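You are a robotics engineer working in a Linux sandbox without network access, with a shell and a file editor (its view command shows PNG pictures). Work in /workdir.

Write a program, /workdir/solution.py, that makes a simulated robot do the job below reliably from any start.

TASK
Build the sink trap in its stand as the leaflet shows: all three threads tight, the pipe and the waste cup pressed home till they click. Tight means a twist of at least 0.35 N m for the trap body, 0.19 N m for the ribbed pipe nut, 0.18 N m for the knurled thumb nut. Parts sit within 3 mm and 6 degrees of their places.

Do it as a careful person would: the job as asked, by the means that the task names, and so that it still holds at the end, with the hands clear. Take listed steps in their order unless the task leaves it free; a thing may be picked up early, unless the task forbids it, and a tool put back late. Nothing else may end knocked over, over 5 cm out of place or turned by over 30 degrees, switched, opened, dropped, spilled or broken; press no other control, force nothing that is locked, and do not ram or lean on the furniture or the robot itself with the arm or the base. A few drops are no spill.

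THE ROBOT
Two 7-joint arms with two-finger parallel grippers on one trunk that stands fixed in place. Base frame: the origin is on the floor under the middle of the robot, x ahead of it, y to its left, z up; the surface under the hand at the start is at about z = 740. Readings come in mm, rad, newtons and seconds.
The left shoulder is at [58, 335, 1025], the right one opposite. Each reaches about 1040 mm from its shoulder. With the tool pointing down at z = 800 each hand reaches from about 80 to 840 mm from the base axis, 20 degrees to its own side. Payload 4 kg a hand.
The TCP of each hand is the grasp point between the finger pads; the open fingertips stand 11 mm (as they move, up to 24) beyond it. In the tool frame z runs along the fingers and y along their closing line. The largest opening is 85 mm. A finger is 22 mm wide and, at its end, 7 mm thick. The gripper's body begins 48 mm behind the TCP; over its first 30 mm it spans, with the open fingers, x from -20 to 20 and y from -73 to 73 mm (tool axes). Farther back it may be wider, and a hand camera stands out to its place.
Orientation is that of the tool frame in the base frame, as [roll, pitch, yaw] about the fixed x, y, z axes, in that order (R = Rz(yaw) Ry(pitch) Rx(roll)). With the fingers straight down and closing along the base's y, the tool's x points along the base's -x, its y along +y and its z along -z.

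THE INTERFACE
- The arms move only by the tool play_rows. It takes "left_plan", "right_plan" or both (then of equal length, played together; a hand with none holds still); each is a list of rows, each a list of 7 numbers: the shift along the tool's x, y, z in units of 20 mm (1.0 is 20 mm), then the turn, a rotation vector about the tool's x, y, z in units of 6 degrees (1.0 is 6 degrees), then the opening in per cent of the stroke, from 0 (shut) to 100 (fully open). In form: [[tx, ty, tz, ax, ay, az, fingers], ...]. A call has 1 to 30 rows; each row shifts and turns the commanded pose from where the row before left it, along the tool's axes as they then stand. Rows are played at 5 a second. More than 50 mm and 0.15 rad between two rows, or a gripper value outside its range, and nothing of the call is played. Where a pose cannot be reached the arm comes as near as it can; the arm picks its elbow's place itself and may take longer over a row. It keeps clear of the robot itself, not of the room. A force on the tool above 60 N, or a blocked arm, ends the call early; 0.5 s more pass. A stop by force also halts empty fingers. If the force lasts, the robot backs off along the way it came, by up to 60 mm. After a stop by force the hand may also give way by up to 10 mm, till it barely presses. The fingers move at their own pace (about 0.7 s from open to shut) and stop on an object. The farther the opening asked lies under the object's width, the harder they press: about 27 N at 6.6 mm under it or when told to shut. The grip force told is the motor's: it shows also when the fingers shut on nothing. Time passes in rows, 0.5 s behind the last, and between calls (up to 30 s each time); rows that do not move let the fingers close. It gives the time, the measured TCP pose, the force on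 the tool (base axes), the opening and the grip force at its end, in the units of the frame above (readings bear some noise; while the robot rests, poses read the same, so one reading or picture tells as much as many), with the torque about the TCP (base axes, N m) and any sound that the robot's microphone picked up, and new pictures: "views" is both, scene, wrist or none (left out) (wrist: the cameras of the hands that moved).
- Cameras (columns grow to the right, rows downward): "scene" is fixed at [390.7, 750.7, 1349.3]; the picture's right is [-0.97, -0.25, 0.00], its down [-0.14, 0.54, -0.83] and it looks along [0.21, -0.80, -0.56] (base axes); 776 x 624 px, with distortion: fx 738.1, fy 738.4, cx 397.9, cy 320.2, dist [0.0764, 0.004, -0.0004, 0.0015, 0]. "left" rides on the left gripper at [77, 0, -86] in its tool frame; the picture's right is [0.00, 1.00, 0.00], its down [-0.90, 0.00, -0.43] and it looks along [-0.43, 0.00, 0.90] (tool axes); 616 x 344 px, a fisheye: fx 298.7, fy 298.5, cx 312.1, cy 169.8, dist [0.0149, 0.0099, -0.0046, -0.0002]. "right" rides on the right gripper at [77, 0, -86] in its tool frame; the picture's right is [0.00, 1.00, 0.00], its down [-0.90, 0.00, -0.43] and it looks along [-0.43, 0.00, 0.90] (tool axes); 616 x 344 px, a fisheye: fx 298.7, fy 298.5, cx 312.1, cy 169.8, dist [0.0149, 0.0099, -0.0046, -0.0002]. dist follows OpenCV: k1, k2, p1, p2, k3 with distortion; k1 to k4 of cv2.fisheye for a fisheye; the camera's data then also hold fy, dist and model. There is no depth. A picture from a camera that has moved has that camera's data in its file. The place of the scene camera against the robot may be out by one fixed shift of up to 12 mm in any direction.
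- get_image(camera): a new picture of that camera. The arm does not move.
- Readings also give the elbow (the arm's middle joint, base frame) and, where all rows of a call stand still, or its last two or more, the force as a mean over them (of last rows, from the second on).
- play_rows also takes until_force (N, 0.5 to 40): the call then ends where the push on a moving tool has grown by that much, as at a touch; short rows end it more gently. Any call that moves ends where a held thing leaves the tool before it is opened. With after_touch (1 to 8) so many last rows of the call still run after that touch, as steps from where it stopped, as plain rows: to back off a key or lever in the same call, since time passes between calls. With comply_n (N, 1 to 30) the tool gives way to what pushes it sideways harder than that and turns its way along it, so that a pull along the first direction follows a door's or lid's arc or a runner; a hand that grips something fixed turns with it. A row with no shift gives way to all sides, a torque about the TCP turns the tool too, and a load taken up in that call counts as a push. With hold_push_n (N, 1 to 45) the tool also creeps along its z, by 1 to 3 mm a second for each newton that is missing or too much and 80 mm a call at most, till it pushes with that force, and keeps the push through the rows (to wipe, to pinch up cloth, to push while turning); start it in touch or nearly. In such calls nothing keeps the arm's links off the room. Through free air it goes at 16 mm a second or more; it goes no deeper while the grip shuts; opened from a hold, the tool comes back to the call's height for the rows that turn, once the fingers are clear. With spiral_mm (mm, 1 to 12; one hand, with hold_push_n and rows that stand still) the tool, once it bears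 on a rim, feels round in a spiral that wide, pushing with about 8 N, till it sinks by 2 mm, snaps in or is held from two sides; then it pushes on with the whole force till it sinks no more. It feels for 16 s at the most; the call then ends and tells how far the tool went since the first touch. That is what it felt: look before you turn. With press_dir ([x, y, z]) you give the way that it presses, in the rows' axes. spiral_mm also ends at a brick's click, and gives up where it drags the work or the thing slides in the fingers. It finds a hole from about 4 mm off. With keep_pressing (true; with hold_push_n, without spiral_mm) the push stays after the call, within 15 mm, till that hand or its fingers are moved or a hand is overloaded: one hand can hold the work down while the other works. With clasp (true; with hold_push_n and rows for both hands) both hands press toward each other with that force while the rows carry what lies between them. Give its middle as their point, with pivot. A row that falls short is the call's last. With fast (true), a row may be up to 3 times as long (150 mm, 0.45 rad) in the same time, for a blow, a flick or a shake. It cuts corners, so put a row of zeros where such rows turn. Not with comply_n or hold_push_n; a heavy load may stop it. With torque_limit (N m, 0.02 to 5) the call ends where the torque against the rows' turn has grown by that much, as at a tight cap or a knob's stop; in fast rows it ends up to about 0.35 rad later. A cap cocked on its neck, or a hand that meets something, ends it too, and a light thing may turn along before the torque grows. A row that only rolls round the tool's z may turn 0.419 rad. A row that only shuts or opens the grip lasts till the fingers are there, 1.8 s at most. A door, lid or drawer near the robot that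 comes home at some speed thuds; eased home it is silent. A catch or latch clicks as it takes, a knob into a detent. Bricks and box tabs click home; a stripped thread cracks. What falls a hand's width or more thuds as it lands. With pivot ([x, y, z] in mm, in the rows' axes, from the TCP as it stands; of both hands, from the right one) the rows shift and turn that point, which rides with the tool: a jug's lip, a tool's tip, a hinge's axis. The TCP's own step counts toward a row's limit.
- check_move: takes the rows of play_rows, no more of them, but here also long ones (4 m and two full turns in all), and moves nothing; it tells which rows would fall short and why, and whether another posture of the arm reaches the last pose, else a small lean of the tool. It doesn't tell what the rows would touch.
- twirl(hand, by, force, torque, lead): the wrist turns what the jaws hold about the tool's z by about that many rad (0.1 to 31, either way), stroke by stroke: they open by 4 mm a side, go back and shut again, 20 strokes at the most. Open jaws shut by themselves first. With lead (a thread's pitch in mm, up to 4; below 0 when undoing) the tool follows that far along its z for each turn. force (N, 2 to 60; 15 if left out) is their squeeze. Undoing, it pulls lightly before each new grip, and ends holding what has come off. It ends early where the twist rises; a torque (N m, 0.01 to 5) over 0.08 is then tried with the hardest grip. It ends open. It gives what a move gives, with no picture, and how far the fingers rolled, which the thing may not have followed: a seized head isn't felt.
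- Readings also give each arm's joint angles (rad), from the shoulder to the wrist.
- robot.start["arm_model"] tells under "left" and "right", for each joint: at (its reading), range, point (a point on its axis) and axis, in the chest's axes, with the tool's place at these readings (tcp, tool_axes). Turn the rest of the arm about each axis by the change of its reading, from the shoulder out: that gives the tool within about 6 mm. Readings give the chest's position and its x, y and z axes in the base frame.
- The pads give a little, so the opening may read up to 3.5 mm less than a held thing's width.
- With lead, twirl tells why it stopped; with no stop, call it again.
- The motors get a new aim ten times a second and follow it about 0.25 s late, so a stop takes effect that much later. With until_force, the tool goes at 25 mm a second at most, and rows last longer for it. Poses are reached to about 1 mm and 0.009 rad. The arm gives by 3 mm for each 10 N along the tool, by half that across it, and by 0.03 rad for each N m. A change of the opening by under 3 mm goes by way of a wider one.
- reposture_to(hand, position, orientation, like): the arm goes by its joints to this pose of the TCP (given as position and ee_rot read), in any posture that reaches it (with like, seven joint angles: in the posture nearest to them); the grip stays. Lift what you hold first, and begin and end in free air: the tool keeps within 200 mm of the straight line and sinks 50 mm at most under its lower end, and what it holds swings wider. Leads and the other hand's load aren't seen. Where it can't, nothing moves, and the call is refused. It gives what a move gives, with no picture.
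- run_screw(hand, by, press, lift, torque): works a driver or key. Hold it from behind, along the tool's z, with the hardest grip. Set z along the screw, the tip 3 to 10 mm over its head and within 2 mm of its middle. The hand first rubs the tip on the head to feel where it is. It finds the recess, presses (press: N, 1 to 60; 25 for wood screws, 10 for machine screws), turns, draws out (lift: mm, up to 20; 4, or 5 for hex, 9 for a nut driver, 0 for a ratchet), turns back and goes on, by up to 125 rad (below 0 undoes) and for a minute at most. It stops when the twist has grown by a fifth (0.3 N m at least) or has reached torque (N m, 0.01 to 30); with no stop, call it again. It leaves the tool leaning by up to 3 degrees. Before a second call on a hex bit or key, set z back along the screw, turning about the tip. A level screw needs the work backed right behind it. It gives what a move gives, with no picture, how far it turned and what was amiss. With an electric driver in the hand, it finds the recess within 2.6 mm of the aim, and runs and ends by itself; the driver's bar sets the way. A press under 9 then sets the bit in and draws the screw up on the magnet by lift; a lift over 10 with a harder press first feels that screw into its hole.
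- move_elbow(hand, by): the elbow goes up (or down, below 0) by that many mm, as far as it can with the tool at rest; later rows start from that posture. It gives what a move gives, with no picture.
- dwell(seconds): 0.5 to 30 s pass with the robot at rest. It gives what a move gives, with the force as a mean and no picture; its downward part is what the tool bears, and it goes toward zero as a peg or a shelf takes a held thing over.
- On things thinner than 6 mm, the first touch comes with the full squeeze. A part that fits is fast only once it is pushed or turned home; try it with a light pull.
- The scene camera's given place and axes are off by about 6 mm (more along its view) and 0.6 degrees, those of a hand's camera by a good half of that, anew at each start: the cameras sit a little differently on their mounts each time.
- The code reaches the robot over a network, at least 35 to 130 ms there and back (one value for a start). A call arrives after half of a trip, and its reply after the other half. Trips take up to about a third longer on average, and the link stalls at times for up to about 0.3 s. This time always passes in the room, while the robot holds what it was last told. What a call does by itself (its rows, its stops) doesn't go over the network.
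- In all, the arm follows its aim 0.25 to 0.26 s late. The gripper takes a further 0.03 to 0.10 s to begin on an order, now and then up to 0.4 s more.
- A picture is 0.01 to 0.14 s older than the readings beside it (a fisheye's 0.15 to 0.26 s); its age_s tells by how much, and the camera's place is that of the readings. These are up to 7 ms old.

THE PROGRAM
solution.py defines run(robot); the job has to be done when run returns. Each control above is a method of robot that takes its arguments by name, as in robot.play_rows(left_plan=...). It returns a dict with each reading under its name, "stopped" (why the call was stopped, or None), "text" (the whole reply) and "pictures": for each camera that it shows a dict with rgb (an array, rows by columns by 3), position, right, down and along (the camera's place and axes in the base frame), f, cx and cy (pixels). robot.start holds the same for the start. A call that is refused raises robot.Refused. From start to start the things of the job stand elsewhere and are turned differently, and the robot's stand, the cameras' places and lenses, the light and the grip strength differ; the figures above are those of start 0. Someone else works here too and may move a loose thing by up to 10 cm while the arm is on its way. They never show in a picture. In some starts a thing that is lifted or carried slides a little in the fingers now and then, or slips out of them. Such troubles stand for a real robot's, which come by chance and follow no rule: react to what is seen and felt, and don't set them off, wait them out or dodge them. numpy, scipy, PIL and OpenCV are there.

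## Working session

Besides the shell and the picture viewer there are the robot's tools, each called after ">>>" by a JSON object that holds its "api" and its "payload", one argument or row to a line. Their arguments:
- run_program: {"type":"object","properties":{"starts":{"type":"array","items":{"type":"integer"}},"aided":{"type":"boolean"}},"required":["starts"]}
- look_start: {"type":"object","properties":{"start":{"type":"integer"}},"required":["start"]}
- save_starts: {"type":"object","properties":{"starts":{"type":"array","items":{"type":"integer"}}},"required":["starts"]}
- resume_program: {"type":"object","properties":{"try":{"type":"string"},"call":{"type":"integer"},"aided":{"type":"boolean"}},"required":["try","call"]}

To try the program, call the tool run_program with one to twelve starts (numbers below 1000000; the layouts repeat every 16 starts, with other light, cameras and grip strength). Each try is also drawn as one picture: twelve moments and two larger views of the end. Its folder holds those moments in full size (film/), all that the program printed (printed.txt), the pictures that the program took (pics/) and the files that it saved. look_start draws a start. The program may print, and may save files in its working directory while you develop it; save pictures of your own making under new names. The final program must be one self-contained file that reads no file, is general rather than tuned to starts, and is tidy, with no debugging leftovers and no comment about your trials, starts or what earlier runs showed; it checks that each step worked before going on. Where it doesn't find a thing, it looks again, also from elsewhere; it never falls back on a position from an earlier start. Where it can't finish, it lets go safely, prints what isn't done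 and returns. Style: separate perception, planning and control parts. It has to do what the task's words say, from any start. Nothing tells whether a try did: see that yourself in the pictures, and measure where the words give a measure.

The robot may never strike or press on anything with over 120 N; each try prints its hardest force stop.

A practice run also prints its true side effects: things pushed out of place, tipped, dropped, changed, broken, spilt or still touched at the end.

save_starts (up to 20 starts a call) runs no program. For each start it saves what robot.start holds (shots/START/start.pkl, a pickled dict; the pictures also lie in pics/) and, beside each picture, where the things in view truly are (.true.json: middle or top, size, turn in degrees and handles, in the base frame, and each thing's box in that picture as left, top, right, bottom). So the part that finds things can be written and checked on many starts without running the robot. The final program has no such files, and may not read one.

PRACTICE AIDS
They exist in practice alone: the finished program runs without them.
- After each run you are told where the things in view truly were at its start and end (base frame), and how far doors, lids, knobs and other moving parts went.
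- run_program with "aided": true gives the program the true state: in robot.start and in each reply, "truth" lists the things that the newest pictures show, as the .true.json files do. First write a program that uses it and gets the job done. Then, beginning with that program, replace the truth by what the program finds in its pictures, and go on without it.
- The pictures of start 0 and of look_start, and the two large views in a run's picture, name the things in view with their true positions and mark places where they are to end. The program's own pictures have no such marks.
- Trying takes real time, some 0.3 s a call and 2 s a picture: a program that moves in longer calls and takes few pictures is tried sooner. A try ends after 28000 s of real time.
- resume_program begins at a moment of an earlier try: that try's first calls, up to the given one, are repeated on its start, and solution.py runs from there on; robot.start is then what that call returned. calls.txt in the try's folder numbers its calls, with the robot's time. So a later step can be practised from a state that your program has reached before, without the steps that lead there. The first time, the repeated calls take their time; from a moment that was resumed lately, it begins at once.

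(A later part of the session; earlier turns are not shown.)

```bash
cd /workdir && cat src/g_plan.py
```

```text
# ---------------------------------------------------------------- planning: what is known

@dataclass(frozen=True)
class Grip:
    """Where a part is gripped: how high over its foot, how far behind the fingertips, how wide and off its axis."""
    height: float
    depth: float
    width: float
    aside: float = 0.0

    @property
    def openings(self):
        """How far the fingers open for it, the roomier first. A wall is pinched with one finger inside the part."""
        if self.aside:
            return (self.width + 26,) if self.width > 10 else (self.width + 6,)
        return min(85, self.width + 17), self.width + 9


@dataclass(frozen=True)
class Thread:
    """Turns from first touch to the end, the last degrees over which it stiffens, and twists: asked and aimed at."""
    turns: float
    pitch: float
    ramp: float
    tight: float
    limit: float

    @property
    def travel(self):
        return self.turns * self.pitch


@dataclass(frozen=True)
class Seal:
    """How far a seal drops past its tube's rim, how it is hooked over that (pairs of dip and slack), and how
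    far the fingers first open, so that they still guide it.

    Should it catch: how far under the rim the fingertips centre it, and their opening to push it down.
    """
    drop: float
    hooking: tuple
    loosened: float
    centred_at: float
    tamping: float


GRIPS = {STAND: Grip(36, 10, 15.5, 34), BOWL: Grip(48, 10, 58), BOWL_SEAL: Grip(2, 3.8, 6.4, 25.7),
         BODY: Grip(63, 5, 38), PIPE: Grip(60, 12, 30), PIPE_SEAL: Grip(3, 4.8, 6.8, 16.1), PIPE_NUT: Grip(10, 6, 48),
         CUP: Grip(34.5, 7.5, 56), GASKET: Grip(2.2, 4, 8.4, 24.4), FLANGE: Grip(13, 4, 58),
         THUMB_NUT: Grip(24.5, 7.5, 27.5)}
BARREL = Grip(42, 8, 56)
THREADS = {BODY: Thread(3, 2.0, 16, 0.35, 0.6), PIPE_NUT: Thread(3, 2.4, 33, 0.19, 0.42),
           THUMB_NUT: Thread(6, 1.0, 39, 0.18, 0.28)}
SEALS = {BOWL_SEAL: Seal(12, ((8, 0),), 6, 12, 50), PIPE_SEAL: Seal(54.5, ((13, 3), (6, 0.2)), 3.2, 3, 33.5),
         GASKET: Seal(3, ((5, 0),), 6, 5, 47)}
FIRST_TWIST, LAST_TWIST = 45, 320
SEATED_WITHIN = {BOWL: 6, BODY: 2.2, PIPE_NUT: 9, FLANGE: 2.5, THUMB_NUT: 5}
SNAPS = (PIPE, CUP)
SEATS = {STAND: 0, BOWL: 20, BOWL_SEAL: 70, BODY: 74, PIPE: 118.5, PIPE_SEAL: 142, PIPE_NUT: 133, CUP: 180,
         GASKET: 220, FLANGE: 213, THUMB_NUT: 216}
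GOES_ON = {BOWL: STAND, BOWL_SEAL: BOWL, BODY: BOWL, PIPE: BODY, PIPE_SEAL: PIPE, PIPE_NUT: PIPE, CUP: PIPE,
           GASKET: CUP, FLANGE: CUP, THUMB_NUT: FLANGE}


class Arm:
    """One arm: where its hand is, how far it is open and what it carries.

    At `home` the fingers point down; at `level` they point ahead, with the wrist bent up.
    """

    def __init__(self, name, side):
        self.name, self.side, self.mount = name, side, Mount()
        self.shoulder = np.array([58.0, 335.0 * side, 1025.0])
        self.home = Pose(np.array([390.0, 385.0 * side, 1020.0]), 175.0 * side)
        self.level = Pose(np.array([660.0, 350.0 * side, 1100.0]), 170.0 * side, (81.0, -14.0 * side))
        self.pose, self.opening, self.asked = self.home, 85.0, 85.0
        self.part = self.hold = None

    def outward(self, point):
        return heading(bearing(point - self.shoulder))

    def twist(self, pose):
        """How far the wrist is wound; 180 is the middle of its range."""
        return self.side * (pose.yaw - bearing(pose.p - self.shoulder))

    def stretch(self, pose):
        return np.linalg.norm(pose.backed(309.5).p - self.shoulder)

    def reaches(self, pose, spare=0):
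        from_other_shoulder = np.linalg.norm(pose.backed(309.5).p - self.shoulder * (1, -1, 1))
        return (262 + spare <= self.stretch(pose) <= 724 - spare and 30 <= self.twist(pose) <= 325
                and from_other_shoulder > 190)

    def pose_at(self, point, R):
        return Pose.of(point, R, bearing(point - self.shoulder) + 180 * self.side)

    def above(self, point, twist=180):
        return Pose(np.array(point, float), bearing(point - self.shoulder) + twist * self.side)

    def drawn_in(self, pose):
        """The pose, brought towards the shoulder till it is in reach."""
        while self.stretch(pose) > 722 and np.linalg.norm((pose.p - self.shoulder)[:2]) > 300:
            pose = pose.moved(-3 * self.outward(pose.p))
        return pose


@cache
def hand_points(opening):
    wrist = [heading(np.arange(0, 360, 30)) * 48 - UP * z for z in range(170, 370, 30)]
    return np.vstack([*(block.skin(8) for block in finger_blocks(opening)[::4]),
                      *(block.skin(18) for block in finger_blocks(opening) + HAND_BLOCKS), *wrist])


class World:
    """The room, the parts as last seen, those already built up, and the arms."""

    def __init__(self):
        self.left, self.right = self.arms = Arm("left", 1), Arm("right", -1)
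        self.room, self.places, self.built = None, {}, []
        self.site, self.failed_grasps = None, []

    def others(self, *parts):
        return [(part, place) for part, place in self.places.items() if part not in parts]

    def surroundings(self):
        """The room, with the stand's plate as a thing to lie on once it is set up."""
        return replace(self.room, stand=self.places[STAND]) if self.built else self.room

    def other(self, arm):
        return self.left if arm is self.right else self.right

    def shift_tower(self, part, place):
        """Takes in a new sighting of a built part: all that is built goes with it."""
        shift = (place.p - self.places[part].p) * (1, 1, 0)
        self.places.update({other: self.places[other].moved(shift) for other in self.built})
        self.places[part] = replace(self.places[part], R=turn(UP * place.yaw))

    def add(self, part, place):
        self.places[part] = place
        self.built.append(part)

    def seat(self, part):
        """Where the part belongs, over the one that it goes on."""
        below = self.places[GOES_ON[part]]
        return Place(np.array([*below.at(GOES_ON[part].height)[:2], self.places[STAND].p[2] + SEATS[part]]))

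    def turning_left(self, part):
        """How far a threaded part should still turn, by its height over its seat."""
        return (self.places[part].p[2] - self.seat(part).p[2]) / THREADS[part].pitch * 360

    def rim(self, seal):
        """The height of the rim that a seal has to pass."""
        return self.seat(seal).p[2] + SEALS[seal].drop

    def top(self):
        return max(part.highest(self.places[part]) for part in self.built)

    def clearance(self, arm, pose, opening, ignore=(), now=False, ground=True):
        """The least distance from the hand in that pose to the room and the parts.

        With `now`, what it carries and the other hand count too.
        """
        if self.room is None:
            return 100.0
        points = hand_points(round(opening))
        if now and arm.part:
            points = np.vstack([points, from_frame(arm.hold, arm.part.skin)])
        points = from_frame(pose, points)
        gaps = [self.room.distance(points).min(), self.headroom(points) if ground else 100]
        low, high = points.min(0), points.max(0)
        for part, place in self.others(*ignore):
            middle, reach = part.middle(place), part.span + 40
            if (middle > low - reach).all() and (middle < high + reach).all():
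                gaps.append(part.distance(place, points[((points - middle) ** 2).sum(1) < reach ** 2]).min(initial=40))
        if now:
            other = self.other(arm)
            local = into_frame(other.pose, points)
            close = local[(np.abs(local - (0, 0, -170)) < (140, 140, 240)).all(1)]
            gaps += [block.distance(close).min(initial=40) for block in finger_blocks(other.opening) + HAND_BLOCKS]
        return min(gaps)

    def headroom(self, points):
        return (points[:, 2] - self.room.ground(points)).min()


def cheapest(options, penalty, accept=None):
    """The best of (cost, option) pairs. The dearer penalty is only worked out as needed; None rules one out."""
    queue = [(cost, k, False, option) for k, (cost, option) in enumerate(options)]
    heapq.heapify(queue)
    while queue:
        cost, k, priced, option = heapq.heappop(queue)
        if priced and (accept is None or accept(option)):
            return option
        extra = None if priced else penalty(option)
        if extra is not None:
            heapq.heappush(queue, (cost + extra, k, True, option))
    return None


def crowding(gap, least=2.0):
    """The penalty for passing this close to something."""
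    return None if gap < least else 3 * max(0.0, 14 - gap)


def awkwardness(arm, pose):
    lean = np.array([*pose.lean, 0])
    in_line = abs(lean @ arm.outward(pose.p)) if np.linalg.norm(lean) > 32 else 0
    return (0.3 * np.linalg.norm(lean) + 0.3 * in_line + abs(arm.twist(pose) - 180) / 25
            + max(0, arm.stretch(pose) - 640) / 12)


def detour(arm, pose):
    """The cost of getting there from where the hand is; the first part of the way counts most."""
    return np.sqrt(effort(arm.pose, pose.at_height(arm.pose.p[2]))) / 3


# ---------------------------------------------------------------- planning: paths

def route(world, arm, goal):
    """Poses that lead to the goal clear of everything: straight if possible, else up, over or round."""
    start, opening = arm.pose, max(arm.opening, arm.asked)

    def gap(pose):
        return world.clearance(arm, pose, opening, now=True)

    def lifted(pose, z):
        return arm.drawn_in(pose.at_height(max(z, pose.p[2])))

    ends = [(start.p, gap(start)), (goal.p, gap(goal))]

    def shortfall(stops):
        worst = 0.0
        for a, b in zip([start, *stops], stops):
            for share in np.linspace(0, 1, int(effort(a, b) / 22) + 2)[1:]:
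                pose = a.towards(b, share)
                wanted = min(22, *(own - 2 + 0.2 * np.linalg.norm(pose.p - end) for end, own in ends))
                worst = max(worst, wanted - gap(pose), arm.stretch(pose) - 730, 255 - arm.stretch(pose))
                if worst > 15:
                    return None
        return 60 * worst

    ways = [[goal]]
    for z in (860, 900, 950, 1000, 1050, 1100):
        up, over = lifted(start, z), lifted(goal, z)
        ways += [[up, goal], [over, goal], [up, over, goal]]
        for x, y in ((340, 150), (430, 250), (560, 280), (680, 150)):
            aside = lifted(replace(start.towards(goal, 0.5), p=np.array([x, y * arm.side, z], float)), z)
            ways += [[aside, goal], [up, aside, over, goal]]
    ways = [[b for a, b in zip([start, *way], way) if effort(a, b) > 1 or b is goal] for way in ways]
    way = cheapest([(sum(effort(a, b) + 40 for a, b in zip([start, *way], way)), way) for way in ways], shortfall)
    if way is None:
        raise Trouble(f"no clear path for the {arm.name} hand")
    return way


def effort(a, b):
    """The length of a move, a degree counting as much as six millimetres."""
    return max(np.linalg.norm(b.p - a.p), 6 * (abs(b.yaw - a.yaw) + np.linalg.norm(np.subtract(b.lean, a.lean))))


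# ---------------------------------------------------------------- planning: grasps and places to set down

@dataclass(frozen=True)
class Grasp:
    """`slant` is the angle between the fingers and the part's axis; `opening` is that before the grip."""
    arm: Arm
    part: Part
    pose: Pose
    hold: Place
    slant: float
    opening: float
    width: float


def closing_lines(place):
    if 50 < place.tilt < 130:
        level = unit(np.cross(place.axis, UP))
        return [side * turn(place.axis * roll) @ level for side in (1, -1) for roll in signed(0, 10, 20)]
    lines = heading(np.arange(0, 360, 15))
    return unit(lines - np.outer(lines @ place.axis, place.axis))


@cache
def gripped_band(part, grip):
    """The points of a part's axis, near the grip, at which it is as wide as the grip."""
    axis = UP * (grip.height + np.arange(-12, 12.1, 0.5))[:, None]
    return axis[np.abs(part.distance(Place(UP * 0), axis + (0, grip.aside + grip.width / 2, 0))) < 1.6]


def pad_cover(part, grip, hold):
    """What share of the gripped band lies on the pads."""
    across, _, along = from_frame(hold, gripped_band(part, grip)).T
    return 1.0 if part.is_seal else np.mean((np.abs(across) < 9.5) & (along < finger_reach(grip.width) - 1))


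def grasps(arm, part, place, slants):
    """All grasps of the part that the arm reaches, each with a first cost."""
    grip = BARREL if part is BODY and place.tilt > 50 else GRIPS[part]
    floor, openings = part.lowest(place), grip.openings
    shorts = (0, 1.7, 2.4) if part.is_seal else (0, 2.5) if place.tilt < 50 else (0, 2.5, 5)
    for line, slant in itertools.product(closing_lines(place), slants):
        along = turn(line * slant) @ -place.axis
        across = np.cross(line, along)
        tips = place.at(grip.height) + line * grip.aside + along * grip.depth
        plain = arm.pose_at(tips - along * finger_reach(grip.width), np.array([across, line, along]).T)
        if angle_between(along, -UP) > 56 or not all(
                arm.reaches(pose) for pose in (plain, plain.backed(50), arm.drawn_in(plain.backed(110)))):
            continue
        low = abs(across[2]) > 0.25 and tips[2] - 11 * abs(across[2]) < floor + 2
        for short, shift in itertools.product(shorts, (0, 3, 6, 9) if low else (0,)):
            pose = plain.backed(short).moved(across * np.sign(across[2]) * shift)
            hold = relative_to(pose, place)
            cover = pad_cover(part, grip, hold)
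            cost = awkwardness(arm, plain) + detour(arm, plain) + 3 * short + shift + 30 * (1 - cover)
            for opening in openings if cover > 0.45 else ():
                yield cost + (6 if opening < openings[0] else 0), Grasp(arm, part, pose, hold, abs(slant), opening, grip.width)


def grasp_penalty(world, grasp):
    arm, part, pose = grasp.arm, grasp.part, grasp.pose
    tips = min(world.headroom(from_frame(pose, hand_points(round(w)))) for w in (grasp.width, grasp.opening))
    if tips < (-0.4 if part.is_seal else 1.2):
        return None
    own = part.distance(world.places[part], from_frame(pose, hand_points(round(grasp.opening)))).min()
    gap = min(world.clearance(arm, pose.backed(back), grasp.opening, [part], ground=False) for back in (0, 25, 55))
    if own < 1.5 or crowding(gap) is None:
        return None
    return crowding(gap) + 40 * sum(effort(pose, failed) < 130 for failed in world.failed_grasps)


def placing_turns(hold, tilt, yaws):
    """Orientations of the hand in which the held part stands at that tilt."""
    now = FINGERS_DOWN @ hold.axis
    wanted = min((turn([0, sign * tilt, 0]) @ UP for sign in (1, -1)), key=lambda axis: -axis @ now)
    return [turn(UP * yaw) @ swing(now, wanted) @ FINGERS_DOWN for yaw in yaws]


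def pose_for(arm, hold, R, foot):
    return arm.pose_at(foot - R @ hold.p, R)


def plan_building(world, arm, part, hold):
    """The pose in which the arm holds the part on its seat."""
    def penalty(pose):
        rise = world.top() + 30 - world.seat(part).p[2]
        if not (arm.reaches(pose) and arm.reaches(pose.moved(UP * rise))):
            return None
        return crowding(min(world.clearance(arm, pose.moved(UP * up), GRIPS[part].openings[0], world.built)
                            for up in (8, rise)))

    poses = [pose_for(arm, hold, R, world.seat(part).p) for R in placing_turns(hold, 0, range(0, 360, 15))]
    return cheapest([(abs(arm.twist(pose) - 180) / 10 + detour(arm, pose), pose) for pose in poses], penalty)


def laying_pose(world, arm, seal, dip, slack):
    """Near the hand's pose: the held seal round its tube, and the fingertips just over the rim.

    The seal's free side dips by so many degrees, and it is off the trap's axis to that side by the slack.
    """
    now = carried_by(arm.pose, arm.hold)
    inner_tip = np.array([(x, 8.5 * np.sign(arm.hold.p[1]), finger_reach(arm.opening)) for x in (-9, 9)])
    free_side = heading(bearing(seal.middle(now) - from_frame(arm.pose, inner_tip.mean(0))))
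    R = swing(now.axis, UP + free_side * np.tan(np.radians(dip))) @ arm.pose.R
    pose = Pose.of(world.seat(seal).p + free_side * slack - R @ seal.middle(arm.hold), R, arm.pose.yaw)
    return pose.moved(UP * (world.rim(seal) + 0.3 - from_frame(pose, inner_tip)[:, 2].min()))


def plan_direct_grasp(world, part, accept):
    """A grasp with which the part can go straight onto the trap."""
    place = world.places[part]
    if place.tilt > 50:
        return None
    options = [(cost + 2 * grasp.slant, grasp)
               for arm in world.arms for cost, grasp in grasps(arm, part, place, signed(0, 3, 6, 9, 13, 18))]
    return cheapest(options, lambda grasp: grasp_penalty(world, grasp),
                    lambda grasp: plan_building(world, grasp.arm, part, grasp.hold) and accept(grasp.arm, grasp.pose))


def plan_moving_grasp(world, part, accept):
    """A grasp with which the part can be set down better: upright, or from upside down at least lying."""
    place = world.places[part]
    slants = signed(0, 3, 6, 10, 15, 20, 26, 32, 38, 45, 52, 70, 80, 90, 100, 110, 128, 135, 142)
    options = []
    for arm in world.arms:
        for cost, grasp in grasps(arm, part, place, slants):
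            if grasp.slant < 55:
                options.append((cost + 0.7 * grasp.slant, grasp))
            elif place.tilt > 50:
                options.append((cost + 200, grasp))

    def can_set_down(grasp):
        return accept(grasp.arm, grasp.pose) and plan_setting_down(world, grasp.arm, part, grasp.hold, accept)

    return cheapest(options, lambda grasp: grasp_penalty(world, grasp), can_set_down)


def free_spots(world, arm, part):
    """Flat spots with room around them, within easy reach and out of the way of the building."""
    room, spots = world.room, table_grid((310, -380), (680, 400), 20.0, 800).reshape(-1, 3)
    around = room.ground(spots[:, None] + heading(np.arange(0, 360, 20)) * (part.span + 8))
    good = (np.ptp(around, axis=1) == 0) & (around[:, 0] == room.ground(spots)) & room.on_table(spots, 80)
    good &= ~in_the_way(world.site, spots, part.span + 25)
    good &= np.abs(np.linalg.norm((spots - arm.shoulder)[:, :2], axis=1) - 500) < 170
    gaps = np.min([np.linalg.norm((spots - other.middle(place))[:, :2], axis=1) - other.span
                   for other, place in world.others(part)], 0) - part.span
    now = arm.pose.p if arm.part else world.places[part].p
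    costs = np.linalg.norm((spots - now)[:, :2], axis=1) / 40 + np.maximum(70 - gaps, 0) / 2
    return sorted(zip(costs[good & (gaps > 20)], spots[good & (gaps > 20)]), key=lambda pair: pair[0])[:12]


def landing_tilt(part, hold, drop):
    """The tilt at which a held part is down, but for that drop, before the fingers are.

    That is upright, lying or about to fall flat.
    """
    lying = LYING.get(part, 90)
    for tilt in (0,) if angle_between(hold.axis, -UP) < 62 else (lying, lying + 12, lying + 24):
        R, = placing_turns(hold, tilt, [0])
        if (hand_points(round(GRIPS[part].width)) @ R[2]).min() + drop > (from_frame(hold, part.skin) @ R[2]).min() + 1:
            return tilt
    return None


def plan_setting_down(world, arm, part, hold, accept, drop=0):
    """The pose in which the held part is down on a free spot, but for that drop; the stand goes to the site."""
    drop += 5 * part.is_seal
    tilt = landing_tilt(part, hold, drop)
    if tilt is None:
        return None
    if part is STAND:
        now = bearing(placing_turns(hold, 0, [0])[0] @ hold.R[:, 0])
        spots, yaws = [(0, world.site.p)], (90 - now, 270 - now)
    else:
        spots, yaws = free_spots(world, arm, part), range(0, 360, 30)
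    options = []
    for (cost, spot), R in itertools.product(spots, placing_turns(hold, tilt, yaws)):
        place = world.room.rest(part, R @ hold.R, spot)
        pose = pose_for(arm, hold, R, place.p + UP * drop)
        if arm.reaches(pose) and arm.reaches(pose.moved(UP * 50)):
            in_line = abs(place.axis @ arm.outward(spot))
            options.append((cost + awkwardness(arm, pose) + detour(arm, pose) + 15 * in_line, pose))

    def penalty(pose):
        if world.headroom(from_frame(pose, hand_points(round(GRIPS[part].width)))) < 0.5:
            return None
        opening = GRIPS[part].openings[0]
        return crowding(min(world.clearance(arm, pose.backed(back), opening, [part], ground=False) for back in (0, 50)))

    return cheapest(options, penalty, lambda pose: accept(arm, pose))


def centred(hold, planned, part):
    """A part's place in the hand once the fingers have pushed it to their middle."""
    height = GRIPS[part].height
    return Place(hold.p + (0, (planned.at(height) - hold.at(height))[1], 0), planned.R)


# ---------------------------------------------------------------- planning: where to look from

def viewing_pose(world, arm, target, twist, height, ahead=0, aside=0):
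    """A free pose over the target, which then lies so far towards the camera and to its side."""
    pose = arm.above(target + UP * height, twist)
    pose = arm.drawn_in(pose.moved(-pose.R @ [ahead, aside, 0]))
    while world.clearance(arm, pose, 85, now=True) < 14 and pose.p[2] < 1090:
        pose = arm.drawn_in(pose.moved(UP * 15))
    return pose


def calibration_poses(world, arm, target):
    return [viewing_pose(world, arm, target, *spec) for spec in
            [(290, 110, 0, 30), (235, 60, 50, -30), (180, 30), (180, 55, 55), (125, 110, -10, -30), (70, 45)]]


def searching_poses(world, arm, target):
    twist = np.clip(arm.twist(arm.pose), 90, 270)
    return [viewing_pose(world, arm, target, twist + more, 150, -25) for more in (-45, 45)]


def inspecting_pose(world, arm):
    top = np.array([*world.places[world.built[-1]].p[:2], world.top()])
    return viewing_pose(world, arm, top, np.clip(arm.twist(arm.pose), 110, 250), 48, 35)


def closing_along(arm, point, line):
    """The hand upright at the point, turned no more than it takes to close along that bearing."""
    poses = [Pose(np.array(point, float), line + 90 + 180 * k) for k in range(-4, 4)]
    return min((pose for pose in poses if 45 <= arm.twist(pose) <= 310), key=lambda pose: abs(pose.yaw - arm.pose.yaw))


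def outlet_pose(world, arm):
    """Over the trap, with the camera on the outlet's side as far as the wrist allows."""
    body = world.places[BODY]
    twist = np.clip(arm.twist(arm.pose_at(body.p, turn(UP * (body.yaw + 180)) @ FINGERS_DOWN)), 50, 310)
    return viewing_pose(world, arm, np.array([*body.p[:2], world.top()]), twist, 48, 10)


# ---------------------------------------------------------------- planning: the site

def in_the_way(site, points, radius):
    """Whether things there would hinder the work at the site or the hand that holds it from the side."""
    back, aside, _ = np.moveaxis(into_frame(site, points), -1, 0)
    return (np.hypot(back, aside) < 100 + radius) | (np.hypot(back - np.clip(back, 0, 330), aside) < 68 + radius)


def plan_site(world):
    """Where to build: level, in reach of both hands and with few parts to clear away.

    The site's x axis points to the side from which the left hand holds the trap. Returns it and those parts.
    """
    room, stand, options = world.room, world.places[STAND], []
    tried = [room.rest(STAND, turn(UP * 90), spot) for spot in table_grid((380, -120), (610, 121), 15.0, 0).reshape(-1, 3)]
    for place in tried + ([stand] if stand.tilt < 1 else []):
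        under = room.ground(from_frame(place, table_grid((-80, -70), (81, 71), 5.0, 0)))
        if under.max() > place.p[2] + 1 or under[7:-7, 5:-5].min() < place.p[2] - 1 or under.max() == room.RIB_Z:
            continue
        if not all(arm.reaches(arm.above(place.at(320))) for arm in world.arms):
            continue
        gaps = {part: STAND.distance(place, from_frame(where, part.skin)).min() for part, where in world.others(STAND)}
        if any(gaps[part] < 25 for part in gaps if part.is_seal):
            continue
        for side in (95, 105, 115, 125):
            site = Place(place.p, turn(UP * side))
            if all(world.left.reaches(holding_pose(site, part).backed(back), 10)
                   for part in (BOWL, CUP) for back in (0, 80)):
                blocking = [part for part, where in world.others(STAND) if not part.is_seal and (
                    gaps[part] < 18 or part not in (BOWL, BODY) and in_the_way(site, part.middle(where), part.span))]
                cost = 100 * len(blocking) + np.hypot(place.p[0] - 530, place.p[1]) / 2 + abs(side - 110) / 2
                options.append((cost + (0 if place is stand else 70), site, blocking))
    if not options:
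        raise Trouble("there is no room to build")
    return min(options, key=lambda option: option[0])[1:]


def holding_pose(site, part):
    """The left hand lying on its side, camera on top, round the bowl's collar or the cup's."""
    pitch, height, short = (82, 62, 6) if part is BOWL else (88, 206, 8)
    return Pose(site.at(height), site.yaw, tuple(-site.R[:2, 0] * pitch)).backed(short)
```

```bash
cd /workdir && cat src/h_control.py; sed -n 1,280p src/i_job.py
```

```text
# ---------------------------------------------------------------- control

def row_between(a, b, opening):
    spin = Rotation.from_matrix(a.R.T @ b.R).as_rotvec(degrees=True)
    return [float(value) for value in (*into_frame(a, b.p) / 20, *spin / 6, min(opening / 0.85, 100))]


def rows_through(poses, opening):
    return [row_between(a, b, opening) for a, b in zip(poses, poses[1:])]


def evenly(a, b, count):
    return [a.towards(b, share) for share in np.linspace(0, 1, max(int(np.ceil(count)), 1) + 1)]


def eased(start, stops):
    """Poses a row apart through the stops, slower near each."""
    poses = [start]
    for a, b in zip([start, *stops], stops):
        t = np.linspace(0, 1, int(effort(a, b) / 38) + 2)[1:]
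        poses += [a.towards(b, share) for share in (t + 3 * t ** 2 - 2 * t ** 3) / 2]
    return poses


class Rig:
    """Drives the arms, and keeps what the world knows of them up to date."""
    WRIST_DOWN, WRIST_UP = [0, 0.1, 0, 1.9, 0, 1.1, 0], [0, 0.5, 0, 2.3, 0, -1.0, 0]

    def __init__(self, robot, world):
        self.robot, self.world, self.reply, self.sounds = robot, world, robot.start, []
        for arm in world.arms:
            arm.pose = arm.above(self.read(arm, "position"), 180 - self.wrist_angle(arm))
        self.note(robot.start)

    def read(self, arm, name):
        return np.array(self.reply[f"{arm.name}_{name}"], float)

    def wrist_angle(self, arm):
        return np.degrees(self.read(arm, "joint angles")[6])

    def note(self, reply):
        before = [self.wrist_angle(arm) for arm in self.world.arms]
        self.reply = {**self.reply, **reply, "pictures": None}
        self.sounds += [line for line in reply["text"].splitlines() if line.startswith("heard")]
        for arm, angle in zip(self.world.arms, before):
            R = Rotation.from_euler("xyz", self.read(arm, "ee_rot")).as_matrix()
            rolled = arm.side * (angle - self.wrist_angle(arm))
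            arm.pose = Pose.of(self.read(arm, "position"), R, arm.pose.yaw + rolled)
            arm.opening = float(self.read(arm, "opening"))
        return reply

    def heard(self, sound):
        """Whether that sound has come since this was last asked."""
        count = len(self.sounds)
        self.sounds = [line for line in self.sounds if sound not in line]
        return len(self.sounds) < count

    def play(self, plans, **options):
        """Plays each arm's rows. Returns whether one of the options' limits stopped them."""
        count = max(len(rows) for rows in plans.values())
        plans = {f"{arm.name}_plan": rows + [[0.0] * 6 + rows[-1][6:]] * (count - len(rows))
                 for arm, rows in plans.items()}
        for first in range(0, count, 30):
            stopped = self.note(self.robot.play_rows(
                **{name: rows[first:first + 30] for name, rows in plans.items()}, **options))["stopped"] or ""
            for arm in self.world.arms:
                if arm.part and ("left the tool" in stopped or arm.opening < GRIPS[arm.part].width / 3):
                    name, arm.part = arm.part.name, None
                    raise Trouble(f"the {name} left the fingers")
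            if stopped and "asked" not in stopped:
                raise Trouble(f"a move was stopped: {stopped}")
            if stopped:
                return True
        return False

    def follow(self, ways, still=0):
        """Moves arms through their lists of poses, and rests for so many rows."""
        paths = {arm: eased(arm.pose, way) for arm, way in ways.items()}
        self.play({arm: rows_through(path + path[-1:] * still, arm.asked) for arm, path in paths.items()})

    def move(self, arm, *way, still=0):
        self.follow({arm: way}, still)

    def travel(self, goals, still=0):
        """Takes arms to their goals by clear paths."""
        for _ in range(3):
            self.follow({arm: route(self.world, arm, goal) for arm, goal in goals.items()}, still)
            for arm in goals:
                self.raise_elbow(arm)
            goals = {arm: goal for arm, goal in goals.items() if effort(arm.pose, goal) > 12}
            if not goals:
                return
            trace("  travel fell short", [(arm.name, arm.pose, goal) for arm, goal in goals.items()])  #dev
        raise Trouble("a hand did not get to its goal")

    def raise_elbow(self, arm):
        """Keeps the elbow from swinging out to the wall or down to the table."""
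        line = unit(arm.pose.backed(309.5).p - arm.shoulder)
        elbow = self.read(arm, "elbow") - arm.shoulder
        elbow, up = elbow - line * (elbow @ line), unit(UP - line * line[2])
        top = up * np.linalg.norm(elbow)
        if np.linalg.norm(top - elbow) > 170:
            trace("  elbow", arm.name, self.read(arm, "elbow"), top - elbow)  #dev
            self.note(self.robot.move_elbow(hand=arm.name, by=float(min(top[2] - elbow[2], 300))))

    def reposture(self, arm, pose):
        """Takes the arm to its home or level pose, with the elbow up and the wrist unwound."""
        like = self.WRIST_UP if pose is arm.level else self.WRIST_DOWN
        orientation = Rotation.from_matrix(pose.R).as_euler("xyz").tolist()
        try:
            self.note(self.robot.reposture_to(
                hand=arm.name, position=pose.p.tolist(), orientation=orientation, like=like))
            arm.pose = arm.pose_at(arm.pose.p, arm.pose.R)
        except self.robot.Refused:
            trace("  refused", traceback.format_exc()[-200:])  #dev
            self.travel({arm: pose})

    def can_reach(self, arm, pose):
        if np.linalg.norm(pose.lean) < 25:
            return True
        over = arm.drawn_in(pose.backed(45).at_height(max(pose.p[2], 900)))
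        rows = rows_through(evenly(arm.pose, over, 10) + evenly(over, pose, 3)[1:], arm.asked)
        return "fall short" not in self.robot.check_move(**{f"{arm.name}_plan": rows})["text"]

    def align(self, arm, goal, within=0.45):
        """Brings the hand to a pose close by, to a fraction of a millimetre."""
        for gain in (1.0, 0.8, 0.7, 0.6, 0.6):
            if np.linalg.norm((goal.p - arm.pose.p) * (1, 1, 0.8)) > within or effort(arm.pose, goal) > 4:
                self.move(arm, arm.pose.towards(goal, gain), still=1)

    def feel(self, arm, goal, force, step):
        """Moves in steps of so many mm till it meets that force. Returns whether it did."""
        path = evenly(arm.pose, goal, effort(arm.pose, goal) / step)
        return self.play({arm: rows_through(path, arm.asked)}, until_force=force)

    def fingers(self, arm, opening):
        """Opens or shuts the fingers; how far they came tells whether they hold anything."""
        arm.asked = opening
        self.note(self.robot.play_rows(**{f"{arm.name}_plan": [row_between(arm.pose, arm.pose, opening)]}))

    def close_in_stages(self, arm, widths, rise=0.0):
        """Closes through these openings, drawing back so that the fingertips stay level or rise by so much."""
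        poses = [arm.pose.backed(finger_reach(width) - finger_reach(widths[0]) + up)
                 for width, up in zip(widths, np.linspace(0, rise, len(widths)))]
        arm.asked = widths[-1]
        self.play({arm: [row_between(a, b, width) for a, b, width in zip(poses[:1] + poses, poses, widths)]})

    def turning_room(self, arm):
        """How far the hand can still turn clockwise."""
        return min(LAST_TWIST - arm.twist(arm.pose), self.wrist_angle(arm) + 160)

    def roll(self, arm, angle, pace, **options):
        """Turns the hand clockwise by `pace` degrees a row. Returns how far it turned, and whether it met a limit."""
        start = arm.pose
        path = evenly(start, replace(start, yaw=start.yaw - angle), abs(angle) / pace)
        stopped = self.play({arm: rows_through(path, arm.asked)}, **options)
        return start.yaw - arm.pose.yaw, stopped

    def wait(self, seconds):
        self.note(self.robot.dwell(seconds=seconds))

    def look(self, arm):
        picture = self.note(self.robot.get_image(camera=arm.name))["pictures"][arm.name]
        return View(picture, arm.mount, arm.pose, arm.opening)

    def look_from(self, goals):
        self.travel(goals, still=2)
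        return [self.look(arm) for arm in goals]


# ---------------------------------------------------------------- the job: looking

def survey(rig, shift=0.0):
    """Pictures of the whole table from both hands."""
    views = []
    for x, y, z, yaw, lean in [(650, 130, 1025, 170, 22), (650, 330, 1025, 170, 22), (450, 330, 1050, 45, 0),
                               (430, 120, 1050, 5, 0)]:
        views += rig.look_from({arm: Pose(np.array([x - shift, (y + shift) * arm.side, z - shift / 3]),
                                          (yaw + shift / 2) * arm.side, (lean, 0)) for arm in rig.world.arms})
    go_home(rig, *rig.world.arms)
    return views


def locate(rig, parts, views=None):
    """Looks for these parts in the pictures, then over the whole table, then again from other places."""
    world = rig.world
    for part in parts:
        world.places.pop(part, None)
    for shift in ([None] if views else []) + [0, 45]:
        missing = [part for part in parts if part not in world.places]
        if missing:
            seen = views if shift is None else survey(rig, shift)
            world.places.update(find_parts(seen, world.surroundings(), missing, world.others()))
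    report("located", *parts)  #dev


def calibrate(rig):
    """Each hand looks at a seal from all round, which tells how its camera really sits."""
    world = rig.world
    targets = {world.left: BOWL_SEAL, world.right: GASKET}
    for _ in range(3):
        locate(rig, [seal for seal in targets.values() if seal not in world.places])
        poses = {arm: calibration_poses(world, arm, world.places[seal].p)
                 for arm, seal in targets.items() if seal in world.places}
        views = [view for goals in zip(*poses.values()) for view in rig.look_from(dict(zip(poses, goals)))]
        for arm in poses:
            seal = targets[arm]
            place = fit_mount([view for view in views if view.mount is arm.mount], world.room, seal,
                              world.places.pop(seal), world.others())
            if place:
                world.places[targets.pop(arm)] = place
        if not targets:
            return
    raise Trouble("the cameras could not be set")


def take_stock(rig):
    world = rig.world
    for arm in world.arms:
        rig.reposture(arm, arm.home)
    views = survey(rig)
    world.room = find_room(views)
    locate(rig, PARTS, views)
    calibrate(rig)
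    world.room = refit_room(views, world.room)


def look_at_tower(rig, arm, pose, part, within=3):
    """Finds that built part exactly, seen from the pose; a held part is found in the hand as well."""
    world = rig.world
    for yaw in (0, 50, -50):
        turned = pose.turned(yaw, world.places[part].p)
        if yaw and not arm.reaches(turned):
            continue
        view, = rig.look_from({arm: arm.drawn_in(turned)})
        others = world.others(part)
        if arm.part:
            arm.hold = find_in_hand(view, arm.part, arm.hold) or arm.hold
            others.append((arm.part, carried_by(arm.pose, arm.hold)))
        place = find_upright(view, part, world.places[part], others, within)
        if place:
            world.shift_tower(part, place)
            report("tower", part)  #dev
            return view
    find_tower(rig)
    raise Trouble(f"the {part.name} is not where it was built")


def find_tower(rig):
    """Looks for the stand over the whole table. An empty one that has been moved has to be set up anew."""
    world = rig.world
    stand = find_parts(survey(rig), world.room, [STAND], world.others(*world.built)).get(STAND)
    if stand and world.built == [STAND] and np.linalg.norm(stand.p - world.site.p) > 10:
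        world.places[STAND], world.built = stand, []
    elif stand:
        world.shift_tower(STAND, stand)
        world.site = replace(world.site, p=world.places[STAND].p)


# ---------------------------------------------------------------- the job: taking and setting down

def go_home(rig, *arms):
    for arm in arms:
        if np.linalg.norm(arm.pose.lean) > 70:
            rig.travel({arm: arm.level})
            rig.reposture(arm, arm.home)
    away = {arm: arm.home for arm in arms if effort(arm.pose, arm.home) > 15}
    if away:
        rig.travel(away)


def pick_up(rig, part, planner):
    """Looks at the part from close by and lifts it. Returns the arm, or None if the planner has no grasp."""
    world = rig.world
    for _ in range(5):
        if part not in world.places:
            locate(rig, [part])
        if part not in world.places:
            raise Trouble(f"the {part.name} is nowhere to be seen")
        grasp = planner(world, part, rig.can_reach)
        trace("grasp", part.name, grasp and (grasp.arm.name, grasp.pose, grasp.slant, grasp.opening))  #dev
        if grasp is None:
            return None
        arm = grasp.arm
        try:
            grasp = planner(world, part, rig.can_reach) if look_closely(rig, grasp) else None
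            if grasp and grasp.arm is arm and effort(arm.pose, grasp.pose.backed(45)) < 200:
                take(rig, grasp)
                return arm
        except Trouble:
            world.failed_grasps += [grasp.pose] if grasp else []
            raise
    raise Trouble(f"the {part.name} does not stay where it is seen")


def look_closely(rig, grasp):
    """Looks at the part on the way to gripping it. Returns whether it is still there; if not, it is looked for."""
    world, arm, part = rig.world, grasp.arm, grasp.part
    go_home(rig, world.other(arm))
    arm.asked = grasp.opening
    views = [rig.look_from({arm: arm.drawn_in(grasp.pose.backed(back))})[0] for back in (110, 45)]
    place = find_again(views, world.surroundings(), part, world.places[part], world.others(part))
    if place is None:
        poses = searching_poses(world, arm, world.places[part].p)
        locate(rig, [part], [rig.look_from({arm: pose})[0] for pose in poses])
        return False
    world.places[part] = place
    report("close", part)  #dev
    return True


def reach_in(rig, arm, pose, distance, within=0.6):
    """Comes to a pose along the fingers, or to a touch just short of it. Backs off if anything is in the way."""
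    rig.align(arm, pose.backed(distance), within=1.0)
    if rig.feel(arm, pose, force=5, step=4):
        short = into_frame(arm.pose, pose.p)[2]
        trace("  touch, short by %.1f" % short, rig.read(arm, "force"))  #dev
        if short > 2:
            rig.move(arm, pose.backed(distance))
            raise Trouble(f"the {arm.name} hand met something")
        pose = pose.backed(max(short, 0) + 0.3)
    rig.align(arm, pose, within)


def take(rig, grasp):
    world, arm, part = rig.world, grasp.arm, grasp.part
    arm.asked = grasp.opening
    reach_in(rig, arm, grasp.pose, 45, within=0.4 if part.is_seal else 0.6)
    rig.fingers(arm, 0)
    trace("  gripped", part.name, arm.opening, rig.read(arm, "finger_force"), arm.pose.p - grasp.pose.p, rig.read(arm, "force"))  #dev
    if abs(arm.opening - grasp.width) > (2 if part.is_seal else 4):
        let_go(rig, arm, grasp.opening)
        raise Trouble(f"the {part.name} was not gripped well")
    arm.part, arm.hold = part, centred(relative_to(arm.pose, world.places.pop(part)), grasp.hold, part)
    rig.move(arm, arm.drawn_in(arm.pose.moved(UP * 35)))
    report("lifted", part)  #dev


def let_go(rig, arm, opening, back=50):
    arm.part = None
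    rig.fingers(arm, min(opening, 85))
    rig.move(arm, arm.drawn_in(arm.pose.backed(back)))


def set_down(rig, arm):
    """Sets the held part down on the table, feeling for it."""
    world, part = rig.world, arm.part
    for height in (35, 8):
        plans = (plan_setting_down(world, arm, part, arm.hold, rig.can_reach, drop) for drop in (0, 6, 14))
        pose = next(filter(None, plans), None)
        trace("set down", part.name, pose)  #dev
        if pose is None:
            raise Trouble(f"there is no place for the {part.name}")
        rig.travel({arm: pose.moved(UP * height)}, still=2)
        if height > 10:
            arm.hold = find_in_hand(rig.look(arm), part, arm.hold) or arm.hold
    rig.feel(arm, pose.moved(-UP * 16), force=3, step=1.5)
    trace("  touched", arm.pose.p - pose.p)  #dev
    world.places[part] = world.room.settled(part, carried_by(arm.pose, arm.hold))
    let_go(rig, arm, GRIPS[part].openings[0])
    report("set down", part)  #dev


def empty_hands(rig):
    for arm in rig.world.arms:
        if arm.part:
            set_down(rig, arm)


def shift_part(rig, part):
    go_home(rig, *rig.world.arms)
    arm = pick_up(rig, part, plan_moving_grasp)
    if arm is None:
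        raise Trouble(f"the {part.name} cannot be gripped where it lies")
    set_down(rig, arm)
    return arm


def fetch(rig, part):
    """Gets the part into a hand so that it can be built in, turning it up or bringing it nearer first if need be."""
    for _ in range(5):
        arm = pick_up(rig, part, plan_direct_grasp)
        if arm:
            return arm
        shift_part(rig, part)
    raise Trouble(f"the {part.name} does not come upright")


def set_up_stand(rig):
    """Clears a site that both hands reach, and puts the stand there."""
    world = rig.world
    empty_hands(rig)
    if STAND not in world.places:
        locate(rig, [STAND])
    if STAND not in world.places:
        raise Trouble("the stand is nowhere to be seen")
    world.site, blocking = plan_site(world)
    trace("site", world.site.p, world.site.yaw, [part.name for part in blocking])  #dev
    for part in blocking:
        shift_part(rig, part)
    if not np.allclose(world.site.p, world.places[STAND].p):
        shift_part(rig, STAND)
    stand = world.places[STAND]
    world.places[STAND] = world.room.rest(STAND, turn(UP * stand.yaw), stand.p)
    world.built.append(STAND)


# ---------------------------------------------------------------- the job: putting a part on the trap

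def line_up(rig, arm, offset=(0, 0, 0)):
    """Brings the held part just over the trap, on its axis. Returns the pose in which it would be seated."""
    world, part = rig.world, arm.part
    for looked in (False, True):
        pose = plan_building(world, arm, part, arm.hold)
        if pose is None:
            set_down(rig, arm)
            raise Trouble(f"the {part.name} cannot be built in as it is held")
        rise = world.top() - world.seat(part).p[2]
        if not looked:
            look_at_tower(rig, arm, pose.moved(UP * (rise + 25) + heading(pose.yaw) * 55), GOES_ON[part])
    pose = pose.moved(turn(UP * pose.yaw) @ offset)
    rig.move(arm, pose.moved(UP * (rise + 25)), pose.moved(UP * (rise + 7)))
    rig.align(arm, pose.moved(UP * (rise + 7)))
    report("lined up", part, GOES_ON[part])  #dev
    return pose


def insert(rig, arm):
    """Lowers the held part till it rests on its seat or thread; one that snaps is pressed till it clicks."""
    world, part = rig.world, arm.part
    rest = THREADS[part].travel if part in THREADS else 0
    for offset in [(0, 0, 0), (0, 0, 0), (1.6, 0, 0), (-1.6, 0, 0), (0, 1.4, 0), (0, -1.4, 0)]:
        seated = line_up(rig, arm, offset)
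        over = arm.pose
        rig.heard("snap")
        rig.feel(arm, seated.moved(UP * (rest - 6)), force=4, step=2)
        trace("  first touch", arm.pose.p - seated.p, rig.read(arm, "force"), rig.sounds)  #dev
        if part in SNAPS and arm.pose.p[2] - seated.p[2] < 9:
            rig.feel(arm, arm.pose.moved(-UP * 12), force=9, step=1)
        gap = arm.pose.p[2] - seated.p[2] - rest
        trace("  inserted", part.name, "gap %.1f" % gap, rig.read(arm, "force"), rig.sounds)  #dev
        if rig.heard("snap") if part in SNAPS else gap < SEATED_WITHIN[part]:
            upright = turn(UP * carried_by(arm.pose, arm.hold).yaw)
            world.add(part, Place(world.seat(part).at(rest), upright))
            leave_tower(rig, arm)
            if part is PIPE_NUT and gap > 2.5:
                tamp(rig, arm, part, arm.pose.yaw + 90, opening=36)
            return
```

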